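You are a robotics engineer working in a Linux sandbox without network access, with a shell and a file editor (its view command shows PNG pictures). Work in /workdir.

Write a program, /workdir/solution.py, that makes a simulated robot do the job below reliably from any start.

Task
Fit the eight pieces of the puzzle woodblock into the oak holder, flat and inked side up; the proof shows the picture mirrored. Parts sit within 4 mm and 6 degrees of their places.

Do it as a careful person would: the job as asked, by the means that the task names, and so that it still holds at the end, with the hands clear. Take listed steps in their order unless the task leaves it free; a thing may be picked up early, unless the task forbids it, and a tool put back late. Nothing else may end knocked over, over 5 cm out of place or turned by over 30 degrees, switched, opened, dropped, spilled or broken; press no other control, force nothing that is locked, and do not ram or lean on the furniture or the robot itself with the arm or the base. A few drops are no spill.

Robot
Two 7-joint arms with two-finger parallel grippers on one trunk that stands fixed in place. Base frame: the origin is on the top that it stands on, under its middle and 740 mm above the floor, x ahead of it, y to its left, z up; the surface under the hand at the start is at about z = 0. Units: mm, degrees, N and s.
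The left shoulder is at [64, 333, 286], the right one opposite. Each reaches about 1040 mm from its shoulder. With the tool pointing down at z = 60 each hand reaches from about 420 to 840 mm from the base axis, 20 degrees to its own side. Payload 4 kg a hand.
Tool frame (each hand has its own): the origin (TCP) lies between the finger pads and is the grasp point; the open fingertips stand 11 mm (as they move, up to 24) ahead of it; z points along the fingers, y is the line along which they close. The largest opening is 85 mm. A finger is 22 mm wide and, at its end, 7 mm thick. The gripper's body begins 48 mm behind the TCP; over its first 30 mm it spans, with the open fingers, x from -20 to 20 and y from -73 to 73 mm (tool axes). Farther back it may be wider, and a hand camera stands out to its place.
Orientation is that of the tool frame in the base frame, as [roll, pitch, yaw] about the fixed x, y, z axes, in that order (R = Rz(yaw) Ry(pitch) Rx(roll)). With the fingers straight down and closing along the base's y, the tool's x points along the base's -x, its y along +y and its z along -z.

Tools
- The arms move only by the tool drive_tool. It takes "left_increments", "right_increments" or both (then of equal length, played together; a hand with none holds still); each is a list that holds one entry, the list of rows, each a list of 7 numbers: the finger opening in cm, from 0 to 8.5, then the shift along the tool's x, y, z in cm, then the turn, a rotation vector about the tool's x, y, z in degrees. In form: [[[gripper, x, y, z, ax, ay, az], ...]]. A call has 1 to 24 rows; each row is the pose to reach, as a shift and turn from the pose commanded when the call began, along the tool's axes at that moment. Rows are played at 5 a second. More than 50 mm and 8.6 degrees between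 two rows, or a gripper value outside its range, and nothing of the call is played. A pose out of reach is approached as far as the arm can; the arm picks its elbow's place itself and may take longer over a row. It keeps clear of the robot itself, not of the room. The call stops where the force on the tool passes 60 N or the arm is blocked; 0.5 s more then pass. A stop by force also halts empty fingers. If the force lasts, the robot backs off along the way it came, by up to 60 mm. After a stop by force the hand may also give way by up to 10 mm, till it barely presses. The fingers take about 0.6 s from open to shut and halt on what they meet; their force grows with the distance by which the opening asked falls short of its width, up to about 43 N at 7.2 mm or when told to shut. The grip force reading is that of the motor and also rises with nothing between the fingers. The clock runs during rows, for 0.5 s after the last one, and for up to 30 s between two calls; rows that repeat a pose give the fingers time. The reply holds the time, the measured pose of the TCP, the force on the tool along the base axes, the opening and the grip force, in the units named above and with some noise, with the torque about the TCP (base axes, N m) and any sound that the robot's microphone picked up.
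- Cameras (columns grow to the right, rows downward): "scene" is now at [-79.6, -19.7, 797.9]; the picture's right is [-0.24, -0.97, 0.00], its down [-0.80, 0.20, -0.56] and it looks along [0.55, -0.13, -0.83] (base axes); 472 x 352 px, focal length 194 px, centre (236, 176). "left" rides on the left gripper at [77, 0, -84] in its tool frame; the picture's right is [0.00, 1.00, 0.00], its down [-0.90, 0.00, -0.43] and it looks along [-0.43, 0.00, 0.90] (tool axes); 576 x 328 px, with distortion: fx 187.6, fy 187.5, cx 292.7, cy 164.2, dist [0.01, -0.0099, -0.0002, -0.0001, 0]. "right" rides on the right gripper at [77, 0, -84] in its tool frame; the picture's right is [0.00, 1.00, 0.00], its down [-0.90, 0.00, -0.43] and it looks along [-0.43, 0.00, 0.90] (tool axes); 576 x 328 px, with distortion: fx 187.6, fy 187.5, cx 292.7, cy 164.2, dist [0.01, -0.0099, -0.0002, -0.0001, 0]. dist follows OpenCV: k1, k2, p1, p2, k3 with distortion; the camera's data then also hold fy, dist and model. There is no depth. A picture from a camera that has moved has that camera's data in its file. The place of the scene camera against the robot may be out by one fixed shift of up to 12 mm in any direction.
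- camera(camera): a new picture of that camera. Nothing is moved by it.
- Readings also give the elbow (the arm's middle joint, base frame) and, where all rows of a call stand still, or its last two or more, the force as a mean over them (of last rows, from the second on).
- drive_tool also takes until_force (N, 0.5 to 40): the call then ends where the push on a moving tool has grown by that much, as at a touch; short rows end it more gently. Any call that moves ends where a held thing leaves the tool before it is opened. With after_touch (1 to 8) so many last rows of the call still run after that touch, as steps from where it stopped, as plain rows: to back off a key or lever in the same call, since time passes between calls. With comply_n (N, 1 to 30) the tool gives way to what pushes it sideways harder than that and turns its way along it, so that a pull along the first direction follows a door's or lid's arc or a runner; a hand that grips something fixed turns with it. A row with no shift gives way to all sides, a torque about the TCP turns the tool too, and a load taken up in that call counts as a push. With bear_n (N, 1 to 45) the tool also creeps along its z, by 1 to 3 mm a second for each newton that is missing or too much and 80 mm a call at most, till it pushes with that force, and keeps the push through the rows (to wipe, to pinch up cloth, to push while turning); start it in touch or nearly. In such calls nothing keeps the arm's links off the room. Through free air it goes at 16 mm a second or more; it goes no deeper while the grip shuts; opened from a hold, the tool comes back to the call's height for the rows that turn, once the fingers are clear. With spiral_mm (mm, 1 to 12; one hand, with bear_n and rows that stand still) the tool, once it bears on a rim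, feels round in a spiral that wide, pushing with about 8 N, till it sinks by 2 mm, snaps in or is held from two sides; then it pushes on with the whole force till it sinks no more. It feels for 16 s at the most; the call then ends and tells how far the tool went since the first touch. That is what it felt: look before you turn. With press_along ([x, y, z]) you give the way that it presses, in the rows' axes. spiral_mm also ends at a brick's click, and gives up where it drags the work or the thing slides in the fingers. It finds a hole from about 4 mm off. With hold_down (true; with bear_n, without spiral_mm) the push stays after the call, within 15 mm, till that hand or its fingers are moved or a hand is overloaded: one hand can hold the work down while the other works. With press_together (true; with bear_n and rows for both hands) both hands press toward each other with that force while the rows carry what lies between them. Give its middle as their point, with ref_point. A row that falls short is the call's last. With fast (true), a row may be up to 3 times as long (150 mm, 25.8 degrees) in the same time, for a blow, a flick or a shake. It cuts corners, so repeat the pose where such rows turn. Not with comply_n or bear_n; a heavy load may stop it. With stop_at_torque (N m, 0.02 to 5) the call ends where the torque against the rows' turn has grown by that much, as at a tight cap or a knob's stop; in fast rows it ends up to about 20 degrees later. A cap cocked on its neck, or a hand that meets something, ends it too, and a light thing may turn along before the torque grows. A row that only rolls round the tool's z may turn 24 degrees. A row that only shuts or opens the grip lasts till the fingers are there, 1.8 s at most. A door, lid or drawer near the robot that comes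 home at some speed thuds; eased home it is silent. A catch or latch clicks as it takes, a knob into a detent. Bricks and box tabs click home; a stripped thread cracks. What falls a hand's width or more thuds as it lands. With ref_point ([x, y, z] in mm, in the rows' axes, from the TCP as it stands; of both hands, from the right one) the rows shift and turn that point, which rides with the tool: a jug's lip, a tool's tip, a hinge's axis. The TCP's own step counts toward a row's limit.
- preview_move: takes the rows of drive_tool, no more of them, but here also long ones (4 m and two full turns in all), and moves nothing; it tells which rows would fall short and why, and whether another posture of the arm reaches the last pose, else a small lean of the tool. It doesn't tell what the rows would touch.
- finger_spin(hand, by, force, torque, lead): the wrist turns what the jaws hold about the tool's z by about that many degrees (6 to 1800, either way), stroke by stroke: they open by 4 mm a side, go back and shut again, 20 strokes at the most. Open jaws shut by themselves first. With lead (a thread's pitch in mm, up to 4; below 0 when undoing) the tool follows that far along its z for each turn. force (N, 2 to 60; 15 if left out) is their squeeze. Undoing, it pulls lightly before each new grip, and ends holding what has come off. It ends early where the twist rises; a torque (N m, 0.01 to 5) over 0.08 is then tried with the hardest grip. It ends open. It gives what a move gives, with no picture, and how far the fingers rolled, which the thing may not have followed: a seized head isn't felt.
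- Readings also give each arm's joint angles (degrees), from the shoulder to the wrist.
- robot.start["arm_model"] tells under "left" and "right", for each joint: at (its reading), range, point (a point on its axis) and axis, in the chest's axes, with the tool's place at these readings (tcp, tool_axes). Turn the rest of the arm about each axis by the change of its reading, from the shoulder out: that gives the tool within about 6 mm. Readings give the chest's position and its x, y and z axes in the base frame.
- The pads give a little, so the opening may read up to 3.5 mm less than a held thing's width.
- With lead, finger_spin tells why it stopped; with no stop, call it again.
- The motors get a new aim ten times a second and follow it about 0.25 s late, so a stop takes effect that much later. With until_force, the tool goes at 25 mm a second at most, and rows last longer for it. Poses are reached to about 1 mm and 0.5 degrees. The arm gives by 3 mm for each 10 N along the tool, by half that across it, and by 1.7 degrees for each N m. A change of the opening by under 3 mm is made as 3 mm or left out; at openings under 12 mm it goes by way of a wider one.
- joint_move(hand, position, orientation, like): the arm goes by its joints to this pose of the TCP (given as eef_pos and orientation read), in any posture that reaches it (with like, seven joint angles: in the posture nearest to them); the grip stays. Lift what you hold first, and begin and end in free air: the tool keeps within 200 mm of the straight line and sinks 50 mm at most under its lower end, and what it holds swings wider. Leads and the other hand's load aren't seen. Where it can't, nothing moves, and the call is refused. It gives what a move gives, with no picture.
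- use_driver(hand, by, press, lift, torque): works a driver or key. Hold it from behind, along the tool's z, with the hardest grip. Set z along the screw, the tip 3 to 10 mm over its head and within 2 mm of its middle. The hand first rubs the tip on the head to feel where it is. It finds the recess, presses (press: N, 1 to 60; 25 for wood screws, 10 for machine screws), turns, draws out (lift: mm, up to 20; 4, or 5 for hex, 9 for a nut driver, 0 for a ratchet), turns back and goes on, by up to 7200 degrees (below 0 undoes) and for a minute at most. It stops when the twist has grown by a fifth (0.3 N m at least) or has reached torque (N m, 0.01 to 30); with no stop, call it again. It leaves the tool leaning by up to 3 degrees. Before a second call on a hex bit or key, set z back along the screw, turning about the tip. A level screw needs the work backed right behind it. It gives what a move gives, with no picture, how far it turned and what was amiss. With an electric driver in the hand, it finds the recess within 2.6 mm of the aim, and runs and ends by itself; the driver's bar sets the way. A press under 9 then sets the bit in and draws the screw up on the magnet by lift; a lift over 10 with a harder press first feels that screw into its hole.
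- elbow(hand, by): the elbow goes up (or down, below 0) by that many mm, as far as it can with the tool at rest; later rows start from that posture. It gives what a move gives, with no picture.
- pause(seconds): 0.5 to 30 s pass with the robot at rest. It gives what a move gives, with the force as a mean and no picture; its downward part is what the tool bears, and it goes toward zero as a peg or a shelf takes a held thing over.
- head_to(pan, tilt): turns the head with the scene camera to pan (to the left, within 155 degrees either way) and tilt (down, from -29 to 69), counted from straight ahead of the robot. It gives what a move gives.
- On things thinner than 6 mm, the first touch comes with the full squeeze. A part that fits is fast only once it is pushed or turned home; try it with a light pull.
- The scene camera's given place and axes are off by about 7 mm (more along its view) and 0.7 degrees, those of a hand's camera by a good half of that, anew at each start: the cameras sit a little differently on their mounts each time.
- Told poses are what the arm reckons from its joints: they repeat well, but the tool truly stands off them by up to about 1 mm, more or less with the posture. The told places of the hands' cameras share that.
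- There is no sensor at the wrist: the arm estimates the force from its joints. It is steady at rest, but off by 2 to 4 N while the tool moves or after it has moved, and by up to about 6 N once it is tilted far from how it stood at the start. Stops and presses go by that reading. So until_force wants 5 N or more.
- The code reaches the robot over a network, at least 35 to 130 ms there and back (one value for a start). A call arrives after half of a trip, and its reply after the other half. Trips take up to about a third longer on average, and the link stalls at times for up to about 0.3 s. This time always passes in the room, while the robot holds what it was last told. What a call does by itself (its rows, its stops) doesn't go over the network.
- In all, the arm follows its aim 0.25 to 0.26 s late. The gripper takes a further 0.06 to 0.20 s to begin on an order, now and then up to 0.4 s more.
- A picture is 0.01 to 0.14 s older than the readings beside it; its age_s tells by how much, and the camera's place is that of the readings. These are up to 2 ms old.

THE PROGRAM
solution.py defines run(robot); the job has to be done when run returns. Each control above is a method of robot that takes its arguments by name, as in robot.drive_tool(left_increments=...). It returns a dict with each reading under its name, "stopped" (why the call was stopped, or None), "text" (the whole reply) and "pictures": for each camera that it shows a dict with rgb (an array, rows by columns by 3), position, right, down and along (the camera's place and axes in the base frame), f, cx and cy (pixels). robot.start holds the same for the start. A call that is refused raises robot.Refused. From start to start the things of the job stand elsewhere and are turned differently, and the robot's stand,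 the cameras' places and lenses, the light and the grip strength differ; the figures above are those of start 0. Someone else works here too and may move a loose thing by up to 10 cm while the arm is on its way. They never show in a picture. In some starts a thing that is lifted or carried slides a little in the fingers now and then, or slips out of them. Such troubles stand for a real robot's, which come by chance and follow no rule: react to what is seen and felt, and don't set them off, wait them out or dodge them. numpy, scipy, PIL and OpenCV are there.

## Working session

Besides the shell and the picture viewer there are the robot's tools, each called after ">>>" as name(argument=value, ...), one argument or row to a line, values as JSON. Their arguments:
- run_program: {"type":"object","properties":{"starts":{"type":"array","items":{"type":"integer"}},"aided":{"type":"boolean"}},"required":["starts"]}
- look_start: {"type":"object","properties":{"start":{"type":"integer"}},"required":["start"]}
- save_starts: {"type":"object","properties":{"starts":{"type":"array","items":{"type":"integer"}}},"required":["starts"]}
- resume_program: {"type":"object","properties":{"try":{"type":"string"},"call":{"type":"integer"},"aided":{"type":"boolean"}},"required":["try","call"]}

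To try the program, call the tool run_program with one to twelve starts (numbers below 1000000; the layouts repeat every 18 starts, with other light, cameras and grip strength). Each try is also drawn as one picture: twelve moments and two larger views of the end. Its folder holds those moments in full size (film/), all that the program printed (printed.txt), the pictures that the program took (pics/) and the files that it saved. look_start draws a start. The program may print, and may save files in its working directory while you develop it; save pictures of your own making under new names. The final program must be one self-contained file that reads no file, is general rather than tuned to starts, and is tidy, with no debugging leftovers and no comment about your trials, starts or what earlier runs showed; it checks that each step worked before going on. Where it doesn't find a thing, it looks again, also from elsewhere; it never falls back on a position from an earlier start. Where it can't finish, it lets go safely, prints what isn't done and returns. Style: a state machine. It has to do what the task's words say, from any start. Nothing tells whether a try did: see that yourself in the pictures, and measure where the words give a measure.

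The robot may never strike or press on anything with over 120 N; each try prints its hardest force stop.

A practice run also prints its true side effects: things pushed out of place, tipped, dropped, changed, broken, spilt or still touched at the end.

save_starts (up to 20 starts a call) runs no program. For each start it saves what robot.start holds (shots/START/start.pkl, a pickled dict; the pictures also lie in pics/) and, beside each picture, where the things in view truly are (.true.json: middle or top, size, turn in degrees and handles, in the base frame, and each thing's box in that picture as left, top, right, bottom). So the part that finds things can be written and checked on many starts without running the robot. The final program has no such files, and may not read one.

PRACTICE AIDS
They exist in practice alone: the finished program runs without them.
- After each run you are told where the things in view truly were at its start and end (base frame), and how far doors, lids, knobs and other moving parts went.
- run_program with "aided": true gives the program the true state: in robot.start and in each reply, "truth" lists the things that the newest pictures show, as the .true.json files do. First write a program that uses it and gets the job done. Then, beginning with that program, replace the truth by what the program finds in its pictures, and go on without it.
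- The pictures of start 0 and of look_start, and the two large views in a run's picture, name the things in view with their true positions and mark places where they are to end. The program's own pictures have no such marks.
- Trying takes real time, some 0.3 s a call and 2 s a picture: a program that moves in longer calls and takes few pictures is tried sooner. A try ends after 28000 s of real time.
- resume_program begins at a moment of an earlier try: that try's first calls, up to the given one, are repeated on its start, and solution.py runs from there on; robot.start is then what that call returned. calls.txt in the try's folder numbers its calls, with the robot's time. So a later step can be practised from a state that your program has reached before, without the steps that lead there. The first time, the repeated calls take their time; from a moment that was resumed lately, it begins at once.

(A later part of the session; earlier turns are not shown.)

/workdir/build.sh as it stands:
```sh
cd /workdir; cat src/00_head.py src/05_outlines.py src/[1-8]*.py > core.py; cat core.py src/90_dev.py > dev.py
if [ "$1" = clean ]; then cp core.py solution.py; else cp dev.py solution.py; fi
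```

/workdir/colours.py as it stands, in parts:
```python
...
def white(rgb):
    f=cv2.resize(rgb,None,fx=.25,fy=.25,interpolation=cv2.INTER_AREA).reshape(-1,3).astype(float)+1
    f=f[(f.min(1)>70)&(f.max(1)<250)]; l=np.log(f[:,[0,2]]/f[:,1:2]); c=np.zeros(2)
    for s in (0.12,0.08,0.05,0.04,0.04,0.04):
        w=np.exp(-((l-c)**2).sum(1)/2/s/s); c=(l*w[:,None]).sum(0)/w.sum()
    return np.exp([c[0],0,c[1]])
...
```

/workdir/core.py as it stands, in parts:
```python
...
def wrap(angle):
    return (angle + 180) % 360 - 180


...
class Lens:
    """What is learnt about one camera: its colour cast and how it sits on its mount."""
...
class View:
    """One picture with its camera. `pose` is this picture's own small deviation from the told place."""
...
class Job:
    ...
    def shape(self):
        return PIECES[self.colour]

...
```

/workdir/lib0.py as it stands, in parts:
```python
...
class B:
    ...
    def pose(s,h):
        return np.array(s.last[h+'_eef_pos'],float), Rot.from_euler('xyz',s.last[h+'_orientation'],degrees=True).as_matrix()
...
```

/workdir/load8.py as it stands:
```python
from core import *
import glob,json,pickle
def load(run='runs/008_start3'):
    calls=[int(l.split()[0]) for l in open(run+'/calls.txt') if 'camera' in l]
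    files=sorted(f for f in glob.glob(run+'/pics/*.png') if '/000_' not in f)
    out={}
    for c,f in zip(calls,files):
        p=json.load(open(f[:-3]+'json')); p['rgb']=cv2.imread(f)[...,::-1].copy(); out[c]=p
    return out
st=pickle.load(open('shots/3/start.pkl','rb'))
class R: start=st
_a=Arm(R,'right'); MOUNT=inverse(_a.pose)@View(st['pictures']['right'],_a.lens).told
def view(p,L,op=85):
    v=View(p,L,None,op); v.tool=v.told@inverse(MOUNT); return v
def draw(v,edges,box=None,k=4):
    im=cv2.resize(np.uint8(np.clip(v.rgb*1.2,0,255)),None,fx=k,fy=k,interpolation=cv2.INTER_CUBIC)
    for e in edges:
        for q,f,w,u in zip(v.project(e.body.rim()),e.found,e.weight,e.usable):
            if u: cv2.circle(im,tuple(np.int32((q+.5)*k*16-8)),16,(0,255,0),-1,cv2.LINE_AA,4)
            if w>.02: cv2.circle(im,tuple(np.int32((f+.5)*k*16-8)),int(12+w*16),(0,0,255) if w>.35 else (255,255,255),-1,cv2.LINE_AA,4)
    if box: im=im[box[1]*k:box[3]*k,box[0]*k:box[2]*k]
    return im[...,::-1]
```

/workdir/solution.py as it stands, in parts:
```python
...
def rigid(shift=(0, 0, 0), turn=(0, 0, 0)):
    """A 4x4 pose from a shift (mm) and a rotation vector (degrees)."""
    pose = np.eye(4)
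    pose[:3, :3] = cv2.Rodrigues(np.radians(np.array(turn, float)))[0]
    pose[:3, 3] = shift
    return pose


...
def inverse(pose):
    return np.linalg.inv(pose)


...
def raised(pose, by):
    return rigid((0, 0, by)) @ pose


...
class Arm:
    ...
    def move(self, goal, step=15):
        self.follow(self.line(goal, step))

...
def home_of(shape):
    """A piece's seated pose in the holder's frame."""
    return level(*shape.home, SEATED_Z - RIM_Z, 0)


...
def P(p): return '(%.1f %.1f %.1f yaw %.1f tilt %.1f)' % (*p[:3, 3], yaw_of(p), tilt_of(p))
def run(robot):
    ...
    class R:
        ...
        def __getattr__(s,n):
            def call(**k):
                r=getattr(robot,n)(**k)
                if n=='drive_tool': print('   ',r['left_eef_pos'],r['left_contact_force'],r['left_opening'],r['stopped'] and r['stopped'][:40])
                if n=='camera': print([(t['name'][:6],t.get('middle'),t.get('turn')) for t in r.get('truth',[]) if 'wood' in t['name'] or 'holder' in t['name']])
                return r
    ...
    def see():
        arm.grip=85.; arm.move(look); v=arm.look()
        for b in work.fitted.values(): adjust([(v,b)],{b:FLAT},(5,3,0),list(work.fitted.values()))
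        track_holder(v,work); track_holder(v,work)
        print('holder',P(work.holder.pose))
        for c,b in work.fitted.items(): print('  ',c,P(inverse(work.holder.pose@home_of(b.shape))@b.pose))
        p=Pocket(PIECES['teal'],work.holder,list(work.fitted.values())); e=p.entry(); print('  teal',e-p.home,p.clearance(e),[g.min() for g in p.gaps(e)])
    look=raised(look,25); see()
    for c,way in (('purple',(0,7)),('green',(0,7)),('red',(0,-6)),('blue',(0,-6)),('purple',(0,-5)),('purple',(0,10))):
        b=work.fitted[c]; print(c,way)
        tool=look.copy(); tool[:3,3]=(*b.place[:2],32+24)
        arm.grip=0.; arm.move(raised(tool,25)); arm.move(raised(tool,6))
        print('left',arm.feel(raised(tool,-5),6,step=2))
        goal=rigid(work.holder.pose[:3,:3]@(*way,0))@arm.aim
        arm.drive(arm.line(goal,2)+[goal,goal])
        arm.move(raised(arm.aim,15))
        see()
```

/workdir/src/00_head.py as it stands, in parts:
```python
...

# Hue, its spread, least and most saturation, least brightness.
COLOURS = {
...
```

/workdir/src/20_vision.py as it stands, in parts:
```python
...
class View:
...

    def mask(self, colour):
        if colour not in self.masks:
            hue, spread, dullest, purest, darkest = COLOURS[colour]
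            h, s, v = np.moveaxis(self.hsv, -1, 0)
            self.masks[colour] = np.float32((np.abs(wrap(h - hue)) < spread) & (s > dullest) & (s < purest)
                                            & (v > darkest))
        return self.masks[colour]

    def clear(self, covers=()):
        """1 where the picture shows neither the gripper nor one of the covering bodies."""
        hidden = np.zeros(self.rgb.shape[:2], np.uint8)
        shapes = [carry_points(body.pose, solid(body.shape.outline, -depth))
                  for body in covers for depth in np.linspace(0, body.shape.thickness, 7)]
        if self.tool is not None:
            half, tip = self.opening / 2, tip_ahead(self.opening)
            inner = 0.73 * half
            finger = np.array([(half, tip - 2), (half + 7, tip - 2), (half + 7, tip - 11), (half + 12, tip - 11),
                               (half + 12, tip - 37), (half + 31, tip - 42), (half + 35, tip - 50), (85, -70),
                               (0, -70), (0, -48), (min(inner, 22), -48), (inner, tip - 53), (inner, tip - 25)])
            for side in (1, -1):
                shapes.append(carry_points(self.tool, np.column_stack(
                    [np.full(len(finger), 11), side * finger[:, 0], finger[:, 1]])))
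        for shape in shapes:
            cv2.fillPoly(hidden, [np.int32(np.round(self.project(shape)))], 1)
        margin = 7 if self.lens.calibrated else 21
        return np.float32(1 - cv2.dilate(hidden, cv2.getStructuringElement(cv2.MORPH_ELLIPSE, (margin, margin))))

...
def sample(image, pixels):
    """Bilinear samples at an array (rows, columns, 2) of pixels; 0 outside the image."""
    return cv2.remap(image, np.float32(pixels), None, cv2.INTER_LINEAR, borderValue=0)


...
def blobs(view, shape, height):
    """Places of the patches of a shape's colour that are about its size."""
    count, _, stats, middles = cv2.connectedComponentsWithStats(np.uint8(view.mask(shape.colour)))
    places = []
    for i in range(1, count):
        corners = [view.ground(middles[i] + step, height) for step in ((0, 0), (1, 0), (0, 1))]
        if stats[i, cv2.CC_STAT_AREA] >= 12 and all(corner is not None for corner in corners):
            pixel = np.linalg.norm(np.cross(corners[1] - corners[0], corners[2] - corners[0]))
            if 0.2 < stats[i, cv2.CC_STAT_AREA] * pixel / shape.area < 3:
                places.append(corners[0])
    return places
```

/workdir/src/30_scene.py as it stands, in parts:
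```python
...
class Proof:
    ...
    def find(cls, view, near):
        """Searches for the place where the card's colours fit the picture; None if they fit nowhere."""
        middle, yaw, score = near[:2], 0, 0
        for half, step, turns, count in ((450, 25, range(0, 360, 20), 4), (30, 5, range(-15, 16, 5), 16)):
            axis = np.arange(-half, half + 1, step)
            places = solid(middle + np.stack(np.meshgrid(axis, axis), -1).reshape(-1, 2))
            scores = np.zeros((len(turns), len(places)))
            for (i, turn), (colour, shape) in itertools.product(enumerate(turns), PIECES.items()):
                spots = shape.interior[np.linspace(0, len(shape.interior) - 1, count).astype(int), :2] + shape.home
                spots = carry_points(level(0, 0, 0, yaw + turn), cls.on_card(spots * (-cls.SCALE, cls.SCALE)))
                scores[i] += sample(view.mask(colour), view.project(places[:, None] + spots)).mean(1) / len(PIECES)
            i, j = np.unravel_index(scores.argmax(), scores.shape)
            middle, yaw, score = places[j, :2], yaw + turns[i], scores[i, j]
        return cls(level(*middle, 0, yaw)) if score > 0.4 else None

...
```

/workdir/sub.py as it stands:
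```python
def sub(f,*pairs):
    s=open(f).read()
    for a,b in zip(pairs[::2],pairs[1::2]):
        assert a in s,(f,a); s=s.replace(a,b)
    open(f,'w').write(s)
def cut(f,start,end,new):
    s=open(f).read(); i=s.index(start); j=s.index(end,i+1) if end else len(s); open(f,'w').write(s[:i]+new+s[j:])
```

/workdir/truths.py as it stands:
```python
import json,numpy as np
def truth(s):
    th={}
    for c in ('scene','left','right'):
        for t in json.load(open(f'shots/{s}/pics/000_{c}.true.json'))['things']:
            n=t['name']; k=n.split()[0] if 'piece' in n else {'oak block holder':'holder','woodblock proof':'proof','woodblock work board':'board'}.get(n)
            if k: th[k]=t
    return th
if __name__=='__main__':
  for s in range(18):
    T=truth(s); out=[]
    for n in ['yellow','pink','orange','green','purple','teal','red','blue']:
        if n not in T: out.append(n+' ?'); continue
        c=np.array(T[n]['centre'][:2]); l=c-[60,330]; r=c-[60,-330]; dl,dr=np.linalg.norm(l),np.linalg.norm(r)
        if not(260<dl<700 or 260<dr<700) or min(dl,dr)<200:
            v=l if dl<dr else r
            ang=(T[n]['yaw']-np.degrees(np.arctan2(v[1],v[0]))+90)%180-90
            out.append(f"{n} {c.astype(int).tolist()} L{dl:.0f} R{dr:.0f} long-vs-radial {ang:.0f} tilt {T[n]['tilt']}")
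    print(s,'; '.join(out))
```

```bash
cd /workdir; grep -v "^\[(" runs/010_start3/printed.txt | cut -c1-150 | head -85; python -c "
import json;print(open('shots/3/pics/000_scene.true.json').read()[:600])" 2>/dev/null || ls shots/3 shots/3/pics
```

```text
    [353.4, -53.8, 145.4] [-2.7, 1.5, -3.1] 85.2 None
holder (340.8 9.3 23.0 yaw -90.3 tilt 0.0)
   red (-0.9 -0.1 0.0 yaw 0.2 tilt 0.0)
   blue (0.3 -0.4 -0.0 yaw -0.1 tilt 0.0)
   yellow (-1.5 0.6 -0.0 yaw 0.5 tilt 0.0)
   pink (0.2 0.6 -0.0 yaw 0.0 tilt 0.0)
   orange (-0.0 0.3 0.0 yaw -0.1 tilt 0.0)
   green (0.2 -0.7 0.0 yaw -0.3 tilt 0.0)
   purple (0.2 -2.0 -0.0 yaw 0.2 tilt 0.0)
  teal [ 0.15 -0.91 -0.34] -0.3259466290473938 [np.float64(0.8195943638981475), np.float64(-0.3259466290473938)]
purple (0, 7)
    [344.5, -47.1, 81.1] [-0.4, -0.4, -1.2] 0.0 None
    [344.9, -47.3, 62.4] [-1.6, 0.1, -2.8] 0.0 None
    [344.4, -47.9, 55.7] [-0.7, 0.7, -0.8] 0.0 stopped in row 6 (left hand): the force 
left 4.700000000000003
    [351.2, -47.6, 55.6] [-1.6, 0.6, -0.4] 0.0 None
    [351.2, -47.4, 70.8] [-0.6, 1.9, -0.9] 0.0 None
    [353.4, -54.1, 144.8] [0.0, 1.3, -1.1] 85.2 None
holder (340.9 10.2 23.0 yaw -90.3 tilt 0.0)
   red (-1.5 -0.4 0.0 yaw 0.4 tilt 0.0)
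   blue (-0.3 -0.6 -0.0 yaw -0.2 tilt 0.0)
   yellow (-2.4 0.6 -0.0 yaw 0.6 tilt 0.0)
   pink (-0.5 0.6 -0.0 yaw 0.0 tilt 0.0)
   orange (-0.8 0.2 0.0 yaw 0.4 tilt 0.0)
   green (-0.8 -0.9 -0.0 yaw -0.2 tilt 0.0)
   purple (-0.2 -1.9 -0.0 yaw 0.3 tilt 0.0)
  teal [ 0.07 -1.04 -0.24] -0.1394445300102234 [np.float64(0.9107131620093583), np.float64(-0.1394445300102234)]
green (0, 7)
    [350.5, 62.2, 80.8] [-1.0, 0.5, -2.0] 0.0 None
    [349.7, 62.2, 62.0] [-0.4, 0.8, -1.1] 0.0 None
    [350.6, 62.4, 55.6] [0.0, 1.7, -0.9] 0.0 stopped in row 6 (left hand): the force 
left 4.6000000000000005
    [356.9, 62.0, 55.5] [-0.2, 1.2, -1.3] 0.0 None
    [357.2, 62.1, 71.1] [0.4, 2.2, -1.7] 0.0 None
    [353.1, -54.9, 145.0] [-1.7, 1.8, -1.5] 85.2 None
holder (341.2 9.5 23.0 yaw -90.3 tilt 0.0)
   red (-0.7 -0.3 0.0 yaw 0.4 tilt 0.0)
   blue (0.2 -0.5 -0.0 yaw -0.2 tilt 0.0)
   yellow (-1.7 0.5 -0.0 yaw 0.6 tilt 0.0)
   pink (-0.0 0.5 -0.0 yaw 0.1 tilt 0.0)
   orange (-0.2 0.3 0.0 yaw -0.6 tilt 0.0)
   green (-0.1 -0.3 -0.0 yaw -0.3 tilt 0.0)
   purple (0.3 -1.9 -0.0 yaw 0.2 tilt 0.0)
  teal [ 0.01 -0.84 -0.4 ] -0.24764016270637512 [np.float64(0.9514624161729728), np.float64(-0.24764016270637512)]
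red (0, -6)
    [293.0, 64.3, 81.0] [-0.7, 0.2, -2.0] 0.0 None
    [292.7, 64.5, 62.1] [-0.3, 1.7, -2.5] 0.0 None
    [292.7, 64.1, 55.9] [-1.3, 1.6, -0.7] 0.0 stopped in row 6 (left hand): the force 
left 4.899999999999999
    [286.6, 64.6, 56.0] [0.7, 1.8, -1.4] 0.0 None
    [286.1, 64.0, 70.5] [-3.1, 0.4, -2.0] 0.0 None
    [353.3, -54.6, 144.8] [-1.2, 2.2, -2.4] 85.2 None
holder (340.9 10.1 23.0 yaw -90.3 tilt 0.0)
   red (-1.2 -0.5 0.0 yaw 0.2 tilt 0.0)
   blue (-0.1 -0.6 -0.0 yaw -0.1 tilt 0.0)
   yellow (-2.3 0.6 -0.0 yaw 0.5 tilt 0.0)
   pink (-0.3 0.5 -0.0 yaw 0.0 tilt 0.0)
   orange (-0.6 0.2 0.0 yaw -0.4 tilt 0.0)
   green (-0.7 -0.3 -0.0 yaw -0.3 tilt 0.0)
   purple (-0.1 -1.9 -0.0 yaw 0.3 tilt 0.0)
  teal [ 0.01 -0.96 -0.35] -0.2120506912469864 [np.float64(0.9598142765664761), np.float64(-0.2120506912469864)]
blue (0, -6)
    [290.6, -26.0, 80.8] [-0.4, 0.2, -2.8] 0.0 None
    [289.7, -25.6, 62.4] [-0.5, 1.3, -1.0] 0.0 None
    [289.9, -26.2, 55.6] [0.3, 1.1, -1.1] 0.0 stopped in row 6 (left hand): the force 
left 4.6000000000000005
    [284.6, -25.8, 55.7] [1.2, 0.8, -0.8] 0.0 None
    [284.2, -26.0, 71.1] [0.4, 1.9, -3.7] 0.0 None
    [353.2, -54.4, 145.4] [0.6, 1.2, -2.7] 85.2 None
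holder (340.8 9.2 23.0 yaw -90.3 tilt 0.0)
   red (-0.8 -0.4 0.0 yaw 0.1 tilt 0.0)
   blue (0.2 -0.5 -0.0 yaw -0.2 tilt 0.0)
   yellow (-1.7 0.5 -0.0 yaw 0.5 tilt 0.0)
   pink (-0.0 0.5 -0.0 yaw 0.1 tilt 0.0)
   orange (-0.1 0.1 0.0 yaw -1.4 tilt 0.0)
   green (-0.2 -0.3 -0.0 yaw -0.3 tilt 0.0)
   purple (0.3 -1.9 -0.0 yaw 0.3 tilt 0.0)
  teal [-0.01 -0.88 -0.38] -0.2602052390575409 [np.float64(0.975537156019854), np.float64(-0.2602052390575409)]
purple (0, -5)
    [343.9, -47.8, 81.1] [0.5, 0.1, -2.0] 0.0 None
    [344.0, -47.7, 61.9] [0.7, -0.7, -2.9] 0.0 None
    [344.5, -48.1, 55.7] [-2.8, -0.3, -1.4] 0.0 stopped in row 5 (left hand): the force 
left 4.700000000000005
    [339.1, -47.6, 55.8] [-1.1, 1.6, -2.1] 0.0 None
    [339.4, -47.7, 70.3] [-1.8, 1.5, -2.9] 0.0 None
{"time_s": 0.0, "things": [{"name": "orange woodblock piece", "centre": [377.0, 373.0, 18.0], "size": [49.0, 45.0, 18.0], "yaw": -104.0, "tilt": 0, "foot_top_z": [9.0, 27.0], "box": [132, 158, 146, 170]}, {"name": "yellow woodblock piece", "centre": [350.0, 212.0, 18.0], "size": [83.0, 47.0, 18.0], "yaw": -143.0, "tilt": 0, "foot_top_z": [9.0, 27.0], "box": [169, 158, 189, 177]}, {"name": "pink woodblock piece", "centre": [416.0, -191.0, 18.0], "size": [101.0, 53.0, 18.0], "yaw": -82.0, "tilt": 0, "foot_top_z": [9.0, 27.0], "box": [266, 143, 293, 158]}, {"name": "green woodblock piece", "centr
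```

```bash
cd /workdir; python - <<'E'
from sub import *
sub('solution.py',"t.get('middle'),t.get('turn')) for t in r.get('truth',[]) if 'wood' in t['name'] or 'holder' in t['name']]","t['centre'][:2],t['yaw']) for t in r.get('truth',[]) if t['name'][:3] in 'pur gre red blu oak']",
"for c,way in (('purple',(0,7)),('green',(0,7)),('red',(0,-6)),('blue',(0,-6)),('purple',(0,-5)),('purple',(0,10))):","for c,way,dz in (('purple',(0,-6),1.5),('purple',(0,12),1.5),('purple',(0,-6),3),('purple',(0,12),3),('green',(0,7),3),('red',(0,-6),3),('blue',(0,-6),3)):",
"        goal=rigid(work","        arm.move(raised(arm.aim,-dz))\n        goal=rigid(work",
"print(c,way)","print(c,way,dz)",
"for c,b in work.fitted.items(): print('  ',c,P(inverse(work.holder.pose@home_of(b.shape))@b.pose))","print(*[c[:3]+P(inverse(work.holder.pose@home_of(b.shape))@b.pose)[:-10].replace('-0.0 yaw','').replace('0.0 yaw','') for c,b in work.fitted.items()])",
"if n=='drive_tool':","if n=='drive_tool' and r['left_eef_pos'][2]<60:")
E
```

```text
(no output)
```

>>> resume_program(
  try="009_start3",
  call=275,
  aided=true,
)

```text
start 3: the program ran to its end; ended at 434 s after 59 calls; force stops 0; side effects: none; picture: runs/011_start3/film.png
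truly, at the start (base frame, mm): orange woodblock piece middle [377.0, 373.0, 18.0], turned -104.0 degrees; yellow woodblock piece middle [350.0, 212.0, 18.0], turned -143.0 degrees; pink woodblock piece middle [416.0, -191.0, 18.0], turned -82.0 degrees; green woodblock piece middle [278.0, 350.0, 18.0], turned -140.0 degrees; purple woodblock piece middle [479.0, -289.0, 18.0], turned 11.0 degrees; teal woodblock piece middle [459.0, 259.0, 18.0], turned -90.0 degrees; blue woodblock piece middle [213.0, -302.0, 16.0], turned -15.0 degrees; red woodblock piece middle [340.0, -372.0, 18.0], turned -10.0 degrees; woodblock proof middle [600.0, -90.0, 120.0], turned -90.0 degrees; woodblock work board middle [360.0, 10.0, 5.0], turned -90.0 degrees; oak block holder middle [340.0, 10.0, 16.0], turned -90.0 degrees
truly, at the end (base frame, mm): orange woodblock piece middle [363.0, 5.0, 23.0], turned -88.0 degrees; yellow woodblock piece middle [382.0, 58.0, 23.0], turned -90.0 degrees; pink woodblock piece middle [379.0, -29.0, 23.0], turned -90.0 degrees; green woodblock piece middle [356.0, 52.0, 23.0], turned -90.0 degrees; purple woodblock piece middle [350.0, -37.0, 23.0], turned -90.0 degrees; teal woodblock piece middle [459.0, 259.0, 18.0], turned -90.0 degrees; blue woodblock piece middle [292.0, -22.0, 23.0], turned -90.0 degrees; red woodblock piece middle [295.0, 55.0, 23.0], turned -90.0 degrees; oak block holder middle [340.0, 10.0, 16.0], turned -90.0 degrees; woodblock work board middle [360.0, 10.0, 5.0], turned -90.0 degrees; woodblock proof middle [600.0, -90.0, 120.0], turned -90.0 degrees
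0.7, 3.6] 0.0 None
[('green ', [354.0, 53.0], -90.0), ('purple', [350.0, -37.0], -90.0), ('blue w', [292.0, -22.0], -90.0), ('red wo', [295.0, 55.0], -90.0), ('oak bl', [340.0, 10.0], -90.0)]
holder (340.8 9.6 23.0 yaw -90.3 tilt 0.0)
red(-1.3 -0.3  0.4 blu(0.1 -0.5  -0.2 yel(-1.9 0.6  0.6 pin(-0.0 0.5  -0.0 ora(-0.3 0.3  -0.1 gre(-0.3 -0.8  -0.3 pur(0.2 0.7  0.1
  teal [ 0.13 -0.4   0.31] 0.2522628605365753 [np.float64(0.9089407460081418), np.float64(0.2522628605365753)]
green (0, 7) 3
    [349.7, 61.1, 55.8] [-0.9, 0.8, -2.6] 0.0 stopped in row 6 (left hand): the force 
left 4.800000000000002
    [349.8, 60.9, 55.8] [-1.9, 1.8, 3.7] 0.0 None
    [355.3, 60.1, 55.6] [-5.4, 1.6, 5.3] 0.0 None
[('green ', [356.0, 52.0], -90.0), ('purple', [350.0, -37.0], -90.0), ('blue w', [292.0, -22.0], -90.0), ('red wo', [295.0, 55.0], -90.0), ('oak bl', [340.0, 10.0], -90.0)]
holder (340.9 9.6 23.0 yaw -90.3 tilt 0.0)
red(-1.3 -0.3  0.5 blu(0.1 -0.5  -0.2 yel(-1.8 0.7  0.6 pin(-0.1 0.6  0.0 ora(-0.4 0.5  -0.3 gre(-0.5 0.9  -0.4 pur(0.2 0.7  0.2
  teal [-0.08  0.18 -0.03] 0.9257542497350784 [np.float64(0.9257542497350784), np.float64(1.2265982627868652)]
red (0, -6) 3
    [292.1, 64.9, 56.0] [-1.7, 1.2, 0.0] 0.0 stopped in row 5 (left hand): the force 
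left 5.000000000000002
    [292.2, 64.9, 55.9] [-2.7, 2.6, 7.5] 0.0 None
    [288.3, 64.1, 55.6] [2.7, 1.6, 5.7] 0.0 None
[('green ', [356.0, 52.0], -90.0), ('purple', [350.0, -37.0], -90.0), ('blue w', [292.0, -22.0], -90.0), ('red wo', [295.0, 55.0], -90.0), ('oak bl', [340.0, 10.0], -90.0)]
holder (341.1 9.7 23.0 yaw -90.3 tilt 0.0)
red(-1.4 -0.4  0.2 blu(0.0 -0.5  -0.1 yel(-1.7 0.7  0.5 pin(-0.1 0.6  -0.0 ora(-0.5 0.5  -0.3 gre(-0.5 0.9  -0.5 pur(0.1 0.7  0.2
  teal [-0.08  0.15 -0.01] 0.9185444225109052 [np.float64(0.9185444225109052), np.float64(1.222038745880127)]
blue (0, -6) 3
    [290.2, -26.3, 55.8] [-0.4, 1.5, -1.7] 0.0 stopped in row 6 (left hand): the force 
left 4.8
    [290.3, -26.3, 55.7] [-0.8, 3.3, 4.9] 0.0 None
    [287.1, -26.8, 55.7] [3.1, 2.7, 4.7] 0.0 None
[('green ', [356.0, 52.0], -90.0), ('purple', [350.0, -37.0], -90.0), ('blue w', [292.0, -22.0], -90.0), ('red wo', [295.0, 55.0], -90.0), ('oak bl', [340.0, 10.0], -90.0)]
holder (341.0 9.3 23.0 yaw -90.3 tilt 0.0)
red(-1.0 -0.3  0.2 blu(0.2 -0.5  -0.2 yel(-1.6 0.7  0.6 pin(0.0 0.5  -0.0 ora(-0.3 0.4  0.1 gre(-0.2 0.9  -0.5 pur(0.3 0.7  0.1
  teal [-0.09  0.19 -0.07] 0.91494999490277 [np.float64(0.91494999490277), np.float64(1.1497927904129028)]
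```

```bash
cd /workdir; cut -c1-200 runs/011_start3/printed.txt
```

```text
[('green ', [354.0, 53.0], -90.0), ('purple', [348.0, -37.0], -90.0), ('blue w', [292.0, -22.0], -90.0), ('red wo', [295.0, 55.0], -90.0), ('oak bl', [340.0, 10.0], -90.0)]
holder (340.8 9.2 23.0 yaw -90.3 tilt 0.0)
red(-0.8 -0.1  0.1 blu(0.3 -0.4  -0.2 yel(-1.5 0.6  0.4 pin(0.1 0.5  -0.0 ora(0.0 0.3  -0.5 gre(0.2 -0.7  -0.3 pur(0.1 -2.0  0.2
  teal [ 0.13 -0.92 -0.36] -0.2971045970916748 [np.float64(0.8361948780304971), np.float64(-0.2971045970916748)]
purple (0, -6) 1.5
    [344.9, -48.0, 55.7] [-0.1, 0.7, -0.7] 0.0 stopped in row 6 (left hand): the force 
left 4.700000000000004
    [344.9, -48.0, 55.7] [-0.4, 1.2, 1.3] 0.0 None
    [340.5, -48.1, 55.6] [0.4, 0.6, 3.4] 0.0 None
[('green ', [354.0, 53.0], -90.0), ('purple', [342.0, -37.0], -90.0), ('blue w', [292.0, -22.0], -90.0), ('red wo', [295.0, 55.0], -90.0), ('oak bl', [340.0, 10.0], -90.0)]
holder (340.8 9.9 23.0 yaw -90.3 tilt 0.0)
red(-1.8 -0.3  0.4 blu(-0.4 -0.5  -0.1 yel(-2.5 0.5  0.5 pin(-0.7 0.5  -0.1 ora(-1.0 0.2  -0.5 gre(-0.9 -0.9  -0.2 pur(-1.0 -7.4  0.2
  teal [0.57 2.33 3.12] -12.222451210021973 [np.float64(0.11964635326663142), np.float64(-12.222451210021973)]
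purple (0, 12) 1.5
    [338.9, -45.6, 55.7] [-0.6, 2.0, -0.6] 0.0 stopped in row 6 (left hand): the force 
left 4.700000000000003
    [339.0, -45.8, 55.7] [-0.5, 2.0, 1.0] 0.0 None
    [349.9, -46.1, 55.8] [-2.9, 0.2, 4.7] 0.0 None
[('green ', [354.0, 53.0], -90.0), ('purple', [350.0, -37.0], -89.0), ('blue w', [292.0, -22.0], -90.0), ('red wo', [295.0, 55.0], -90.0), ('oak bl', [340.0, 10.0], -90.0)]
holder (340.9 9.8 23.0 yaw -90.3 tilt 0.0)
red(-1.1 -0.2  0.3 blu(0.1 -0.5  -0.1 yel(-1.9 0.6  0.5 pin(0.0 0.5  -0.1 ora(-0.4 0.4  0.7 gre(-0.1 -0.8  -0.2 pur(-0.2 0.5  1.1
  teal [ 0.16 -0.43  0.26] 0.2883802652359009 [np.float64(0.8767251424271194), np.float64(0.2883802652359009)]
purple (0, -6) 3
    [347.3, -46.8, 55.6] [-2.0, 3.0, -0.6] 0.0 stopped in row 6 (left hand): the force 
left 4.600000000000001
    [347.3, -46.9, 55.5] [-3.0, 4.1, 4.9] 0.0 None
    [343.3, -46.9, 55.7] [1.7, 0.9, 3.5] 0.0 None
[('green ', [354.0, 53.0], -90.0), ('purple', [345.0, -36.0], -89.0), ('blue w', [292.0, -22.0], -90.0), ('red wo', [295.0, 55.0], -90.0), ('oak bl', [340.0, 10.0], -90.0)]
holder (340.6 9.7 23.0 yaw -90.3 tilt 0.0)
red(-1.3 -0.3  0.4 blu(-0.1 -0.5  -0.2 yel(-2.1 0.5  0.5 pin(-0.2 0.5  -0.2 ora(-0.5 0.0  -0.8 gre(-0.5 -0.8  -0.3 pur(-0.9 -4.6  0.8
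  teal [-0.16 -2.29 -0.46] -1.8700132369995117 [np.float64(0.8530776239813633), np.float64(-1.8700132369995117)]
purple (0, 12) 3
    [341.8, -46.0, 55.8] [-1.6, 0.4, -1.3] 0.0 stopped in row 6 (left hand): the force 
left 4.799999999999998
    [341.7, -46.0, 55.7] [-2.6, 1.6, 4.3] 0.0 None
    [351.9, -47.5, 55.7] [-5.0, 0.7, 3.6] 0.0 None
[('green ', [354.0, 53.0], -90.0), ('purple', [350.0, -37.0], -90.0), ('blue w', [292.0, -22.0], -90.0), ('red wo', [295.0, 55.0], -90.0), ('oak bl', [340.0, 10.0], -90.0)]
holder (340.8 9.6 23.0 yaw -90.3 tilt 0.0)
red(-1.3 -0.3  0.4 blu(0.1 -0.5  -0.2 yel(-1.9 0.6  0.6 pin(-0.0 0.5  -0.0 ora(-0.3 0.3  -0.1 gre(-0.3 -0.8  -0.3 pur(0.2 0.7  0.1
  teal [ 0.13 -0.4   0.31] 0.2522628605365753 [np.float64(0.9089407460081418), np.float64(0.2522628605365753)]
green (0, 7) 3
    [349.7, 61.1, 55.8] [-0.9, 0.8, -2.6] 0.0 stopped in row 6 (left hand): the force 
left 4.800000000000002
    [349.8, 60.9, 55.8] [-1.9, 1.8, 3.7] 0.0 None
    [355.3, 60.1, 55.6] [-5.4, 1.6, 5.3] 0.0 None
[('green ', [356.0, 52.0], -90.0), ('purple', [350.0, -37.0], -90.0), ('blue w', [292.0, -22.0], -90.0), ('red wo', [295.0, 55.0], -90.0), ('oak bl', [340.0, 10.0], -90.0)]
holder (340.9 9.6 23.0 yaw -90.3 tilt 0.0)
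red(-1.3 -0.3  0.5 blu(0.1 -0.5  -0.2 yel(-1.8 0.7  0.6 pin(-0.1 0.6  0.0 ora(-0.4 0.5  -0.3 gre(-0.5 0.9  -0.4 pur(0.2 0.7  0.2
  teal [-0.08  0.18 -0.03] 0.9257542497350784 [np.float64(0.9257542497350784), np.float64(1.2265982627868652)]
red (0, -6) 3
    [292.1, 64.9, 56.0] [-1.7, 1.2, 0.0] 0.0 stopped in row 5 (left hand): the force 
left 5.000000000000002
    [292.2, 64.9, 55.9] [-2.7, 2.6, 7.5] 0.0 None
    [288.3, 64.1, 55.6] [2.7, 1.6, 5.7] 0.0 None
[('green ', [356.0, 52.0], -90.0), ('purple', [350.0, -37.0], -90.0), ('blue w', [292.0, -22.0], -90.0), ('red wo', [295.0, 55.0], -90.0), ('oak bl', [340.0, 10.0], -90.0)]
holder (341.1 9.7 23.0 yaw -90.3 tilt 0.0)
red(-1.4 -0.4  0.2 blu(0.0 -0.5  -0.1 yel(-1.7 0.7  0.5 pin(-0.1 0.6  -0.0 ora(-0.5 0.5  -0.3 gre(-0.5 0.9  -0.5 pur(0.1 0.7  0.2
  teal [-0.08  0.15 -0.01] 0.9185444225109052 [np.float64(0.9185444225109052), np.float64(1.222038745880127)]
blue (0, -6) 3
    [290.2, -26.3, 55.8] [-0.4, 1.5, -1.7] 0.0 stopped in row 6 (left hand): the force 
left 4.8
    [290.3, -26.3, 55.7] [-0.8, 3.3, 4.9] 0.0 None
    [287.1, -26.8, 55.7] [3.1, 2.7, 4.7] 0.0 None
[('green ', [356.0, 52.0], -90.0), ('purple', [350.0, -37.0], -90.0), ('blue w', [292.0, -22.0], -90.0), ('red wo', [295.0, 55.0], -90.0), ('oak bl', [340.0, 10.0], -90.0)]
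holder (341.0 9.3 23.0 yaw -90.3 tilt 0.0)
red(-1.0 -0.3  0.2 blu(0.2 -0.5  -0.2 yel(-1.6 0.7  0.6 pin(0.0 0.5  -0.0 ora(-0.3 0.4  0.1 gre(-0.2 0.9  -0.5 pur(0.3 0.7  0.1
  teal [-0.09  0.19 -0.07] 0.91494999490277 [np.float64(0.91494999490277), np.float64(1.1497927904129028)]
```

```bash
cd /workdir; cat > t1.py <<'E'
from load8 import *
import truths
np.set_printoptions(precision=2,suppress=True,linewidth=200)
for s in range(18):
    st=pickle.load(open(f'shots/{s}/start.pkl','rb'))
    for cam in ('scene','left','right'):
        p=st['pictures'][cam]; L=Lens(p['rgb']); v=View(p,L)
        T=json.load(open(f'shots/{s}/pics/000_{cam}.true.json'))['things']
        out=''
        for t in T:
            n=t['name'].split()[0]
            if n in('orange','oak','red','pink','yellow') :
                l,tp,r,b=t['box']; h=v.hsv[max(tp,0):b+1,max(l,0):r+1].reshape(-1,3)
                H=wrap(h[:,0])
                m={'orange':(H>8)&(H<27)&(h[:,1]>.55),'oak':(H>24)&(H<42)&(h[:,1]>.48),'red':(H>-20)&(H<10)&(h[:,1]>.4),'pink':(H>-35)&(H<5)&(h[:,1]>.15),'yellow':(H>42)&(H<65)&(h[:,1]>.5)}[n]
                if m.sum()>25: out+=' %s %.0f/%.2f/%.2f'%(n[:3],np.median(H[m]),np.median(h[m,1]),np.median(h[m,2]))
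        if out: print(s,cam,L.white[[0,2]],' '.join(sorted(['%s %s'%x for x in zip(out.split()[::2],out.split()[1::2])])))
E
OMP_NUM_THREADS=1 python t1.py
```

```text
0 scene [0.95 1.01] oak 32/0.55/0.49 ora 22/0.68/0.76 pin -9/0.32/0.78 red 8/0.70/0.63 yel 46/0.63/0.84
0 left [0.98 1.  ] oak 32/0.61/0.59 ora 23/0.77/0.79 pin -8/0.34/0.81 yel 47/0.70/0.89Traceback (most recent call last):
  File "/workdir/t1.py", line 13, in <module>
    l,tp,r,b=t['box']; h=v.hsv[max(tp,0):b+1,max(l,0):r+1].reshape(-1,3)
             ~^^^^^^^
KeyError: 'box'
```

```bash
cd /workdir; sed -i "s/if n in('orange','oak','red','pink','yellow') :/if n in('orange','oak','red','pink','yellow') and 'box' in t:/" t1.py; OMP_NUM_THREADS=1 python t1.py
```

```text
0 scene [0.95 1.01] oak 32/0.55/0.49 ora 22/0.68/0.76 pin -9/0.32/0.78 red 8/0.70/0.63 yel 46/0.63/0.84
0 left [0.98 1.  ] oak 32/0.61/0.59 ora 23/0.77/0.79 pin -8/0.34/0.81 yel 47/0.70/0.89
0 right [0.95 0.99] oak 31/0.58/0.57 pin -7/0.31/0.72 red 5/0.72/0.70 yel 47/0.69/0.85
1 scene [0.97 1.05] oak 31/0.53/0.62 ora 23/0.70/0.82 pin -11/0.33/0.78 red 5/0.69/0.61 yel 47/0.62/0.93
1 left [0.98 1.06] oak 32/0.55/0.79 ora 25/0.74/1.01 pin -12/0.33/1.01 red 5/0.69/0.78 yel 57/0.63/1.02
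1 right [0.93 1.04] oak 32/0.55/0.61 pin -17/0.33/0.83 red 4/0.68/0.64 yel 49/0.65/0.90
2 scene [1.   0.96] oak 32/0.54/0.57 ora 24/0.71/0.74 pin -10/0.32/0.79 red 4/0.67/0.64 yel 47/0.66/0.74
2 left [1.03 0.99] oak 32/0.57/0.58 ora 25/0.77/0.77 pin -11/0.34/0.77 red 5/0.72/0.64 yel 48/0.70/0.75
2 right [1.06 0.93] oak 32/0.56/0.69 pin -17/0.31/0.93 red 1/0.51/0.83
3 scene [1.08 0.92] oak 32/0.56/0.56 ora 24/0.76/0.76 pin -10/0.33/0.77 red 6/0.73/0.45 yel 48/0.66/0.84
3 left [1.11 0.91] oak 32/0.57/0.61 ora 24/0.72/0.80 pin -12/0.33/0.81 red 7/0.72/0.47 yel 50/0.68/0.84
3 right [1.06 0.91] oak 32/0.58/0.60 pin -19/0.32/0.82 red 2/0.58/0.50
4 scene [0.94 1.01] oak 31/0.55/0.58 ora 24/0.73/0.84 pin -12/0.33/0.82 red 4/0.71/0.63 yel 47/0.68/0.86
4 left [1. 1.] oak 32/0.55/0.64 ora 24/0.73/0.90 pin -12/0.35/0.88 red 5/0.72/0.71 yel 48/0.66/0.89
4 right [1.01 0.97] oak 31/0.55/0.58 pin -17/0.33/0.82 red -0/0.53/0.68
5 scene [0.96 1.04] oak 31/0.53/0.55 ora 24/0.72/0.75 pin -12/0.32/0.79 red 5/0.69/0.60 yel 47/0.65/0.81
5 left [0.99 1.04] oak 32/0.57/0.64 pin -12/0.34/0.89 red 6/0.71/0.69 yel 48/0.67/0.95
5 right [0.98 1.01] oak 32/0.55/0.66 pin -18/0.31/0.94 red 3/0.56/0.69 yel 49/0.62/1.01
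6 scene [1.03 0.98] oak 32/0.54/0.64 ora 25/0.71/0.88 pin -12/0.31/0.86 red 5/0.71/0.62 yel 49/0.64/0.91
6 left [1.   1.04] oak 33/0.55/0.72 pin -15/0.31/0.93 red 4/0.72/0.68 yel 51/0.61/0.99
6 right [1.01 0.95] oak 32/0.55/0.72 pin -20/0.30/0.97
7 scene [1.06 0.94] oak 32/0.55/0.59 pin -11/0.34/0.83 red 5/0.68/0.67 yel 47/0.68/0.70
7 left [1.02 0.97] oak 32/0.59/0.58 ora 25/0.77/0.82 pin -9/0.35/0.78 red 6/0.74/0.64 yel 47/0.72/0.66
7 right [1.02 0.94] oak 32/0.56/0.69 pin -17/0.29/0.92 red 2/0.56/0.76 yel 47/0.59/0.87
8 scene [1.07 0.95] oak 31/0.54/0.54 ora 23/0.72/0.85 pin -13/0.31/0.87 red 5/0.65/0.70 yel 48/0.66/0.88
8 left [1.04 1.  ] oak 32/0.59/0.56 pin -10/0.34/0.87 red 5/0.72/0.74 yel 48/0.68/0.87
8 right [1.01 0.98] oak 31/0.56/0.53 pin -12/0.33/0.82 red 5/0.71/0.69 yel 48/0.68/0.81
9 scene [0.99 0.96] oak 31/0.50/0.64 pin -14/0.30/0.89 red 4/0.64/0.70 yel 46/0.61/0.82
9 left [1.   1.01] oak 32/0.59/0.64 ora 26/0.77/0.96 pin -11/0.35/0.87 red 5/0.73/0.68 yel 47/0.71/0.82
9 right [1.01 0.96] oak 33/0.56/0.68 pin -14/0.32/0.94 red 4/0.67/0.75 yel 47/0.69/0.84
10 scene [1.01 0.98] oak 32/0.54/0.58 ora 22/0.66/0.83 pin -10/0.32/0.80 red 5/0.67/0.52 yel 48/0.65/0.87
10 left [1.02 0.97] oak 32/0.55/0.71 ora 24/0.70/0.95 pin -15/0.32/0.94 red 5/0.73/0.62
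10 right [1.09 0.92] oak 32/0.56/0.67 ora 26/0.73/0.91 pin -19/0.31/0.91 red 1/0.54/0.63
11 scene [1.02 1.01] oak 32/0.53/0.60 ora 23/0.68/0.86 pin -11/0.33/0.81 red 5/0.68/0.70 yel 50/0.61/0.96
11 left [1.02 1.03] oak 32/0.58/0.63 ora 24/0.75/0.85 pin -10/0.35/0.80 red 5/0.71/0.74 yel 49/0.56/0.98
11 right [0.99 1.03] oak 32/0.56/0.61 ora 24/0.72/0.77 pin -13/0.33/0.79 red 3/0.62/0.73 yel 50/0.67/0.89
12 scene [0.96 1.03] oak 31/0.54/0.58 ora 23/0.71/0.70 pin -12/0.34/0.77 red 4/0.67/0.64 yel 47/0.68/0.76
12 left [1.01 1.  ] oak 32/0.61/0.63 ora 23/0.78/0.74 pin -5/0.33/0.76 yel 46/0.64/0.85
12 right [0.99 1.  ] oak 32/0.57/0.52 ora 24/0.78/0.66 pin -15/0.34/0.67 yel 47/0.68/0.68
13 scene [1.02 0.98] oak 32/0.54/0.57 ora 24/0.72/0.76 pin -11/0.34/0.74 red 4/0.68/0.59 yel 48/0.65/0.82
13 left [1.03 0.95] oak 33/0.59/0.66 ora 24/0.72/0.89 red 5/0.73/0.71 yel 49/0.65/0.90
13 right [1.03 0.96] oak 33/0.58/0.64 red 4/0.70/0.63
14 scene [0.99 0.97] oak 31/0.52/0.56 ora 22/0.68/0.60 pin -10/0.32/0.77 red 6/0.63/0.52 yel 47/0.63/0.83
14 left [1.04 0.96] oak 32/0.58/0.60 pin -11/0.34/0.81 red 5/0.71/0.61 yel 49/0.69/0.84
14 right [1.02 0.95] oak 32/0.57/0.66 pin -16/0.32/0.91 red 4/0.70/0.68 yel 50/0.66/0.94
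15 scene [0.99 0.96] oak 32/0.52/0.58 pin -11/0.31/0.72 red 4/0.65/0.61 yel 47/0.62/0.86
15 left [0.98 1.02] oak 32/0.60/0.56 ora 23/0.74/0.81 pin -10/0.36/0.67 red 6/0.74/0.54 yel 47/0.62/0.84
15 right [0.99 0.99] oak 32/0.58/0.61 pin -13/0.34/0.75 red 4/0.70/0.63 yel 48/0.68/0.87
16 scene [1.03 0.98] ora 24/0.70/0.77 pin -12/0.33/0.72 red 5/0.65/0.55 yel 47/0.64/0.81
16 left [0.98 1.02] red 4/0.73/0.69
16 right [0.98 0.99] red 1/0.59/0.71
17 scene [1.02 0.96] oak 31/0.54/0.51 ora 23/0.69/0.84 pin -9/0.32/0.84 yel 47/0.66/0.82
17 left [1.05 0.96] oak 32/0.63/0.49 ora 24/0.76/0.76 pin -10/0.34/0.76 red 7/0.57/0.58 yel 48/0.68/0.74
17 right [1.04 0.96] oak 32/0.58/0.58 pin -13/0.30/0.91 red 5/0.71/0.69 yel 48/0.71/0.85
```

```bash
cd /workdir; python - <<'E'
from sub import *
cut('src/00_head.py','# Hue, its spread',None,'''# Hue at a saturation of 0.7, its spread, its rise with the saturation; the least saturation under a
# sheen and without one, the most saturation, the least brightness.
COLOURS = {
    "yellow": (52, 10, 0, 0.42, 0.45, 1.01, 0.3),
    "orange": (20, 7, 16, 0.42, 0.55, 1.01, 0.35),
    "red": (4, 11, 25, 0.26, 0.47, 1.01, 0.2),
    "pink": (344, 16, 0, 0.15, 0.2, 0.47, 0.35),
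    "purple": (270, 22, 0, 0.18, 0.25, 1.01, 0.15),
    "blue": (225, 14, 0, 0.3, 0.38, 1.01, 0.15),
    "teal": (181, 15, 0, 0.22, 0.35, 1.01, 0.2),
    "green": (122, 25, 0, 0.18, 0.25, 1.01, 0.15),
    "oak": (33, 6, 0, 0.46, 0.46, 0.85, 0.25),
    "wood": (33, 14, 0, 0.15, 0.15, 0.46, 0.3),
}

''')
cut('src/20_vision.py','    def mask(self','    def clear(','''    def mask(self, colour, sheen=True):
        """1 where the colour shows; with sheen, also where a highlight has paled it."""
        if (colour, sheen) not in self.masks:
            hue, spread, rise, palest, dullest, purest, darkest = COLOURS[colour]
            h, s, v = np.moveaxis(self.hsv, -1, 0)
            self.masks[colour, sheen] = np.float32((np.abs(wrap(h - hue - rise * (s - 0.7))) < spread) & (v > darkest)
                                                   & (s > (palest if sheen else dullest)) & (s < purest))
        return self.masks[colour, sheen]

''')
sub('src/20_vision.py','np.uint8(view.mask(shape.colour)))','np.uint8(view.mask(shape.colour, sheen=False)))')
sub('src/30_scene.py','sample(view.mask(colour), view','sample(view.mask(colour, False), view')
E
sh build.sh; cat > t1.py <<'E'
from load8 import *
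rows=[]
for run,s,cs in (('009_start3',3,(148,167,169,276,286)),('009_start0',0,(20,168,179,215,286))):
    P=load('runs/'+run); st=pickle.load(open(f'shots/{s}/start.pkl','rb')); L=Lens(st['pictures']['left' if s else 'right']['rgb'])
    a=[];b=[]
    for c in cs:
        v=view(P[c],L); o=np.zeros(v.rgb.shape,np.float32)
        for k,col in dict(yellow=(255,255,0),orange=(255,128,0),red=(255,0,0),pink=(0,100,100),purple=(160,0,255),blue=(0,0,255),teal=(0,255,255),green=(0,200,0),oak=(90,60,20)).items(): o+=v.mask(k)[...,None]*np.float32(col)
        a.append(v.rgb[20:280,130:450]); b.append(o[20:280,130:450])
    rows+=[np.hstack(a),np.hstack(b)]
cv2.imwrite('v/o1.png',np.uint8(np.clip(np.vstack(rows),0,255))[...,::-1])
E
OMP_NUM_THREADS=1 python t1.py
```

```text
(no output)
```

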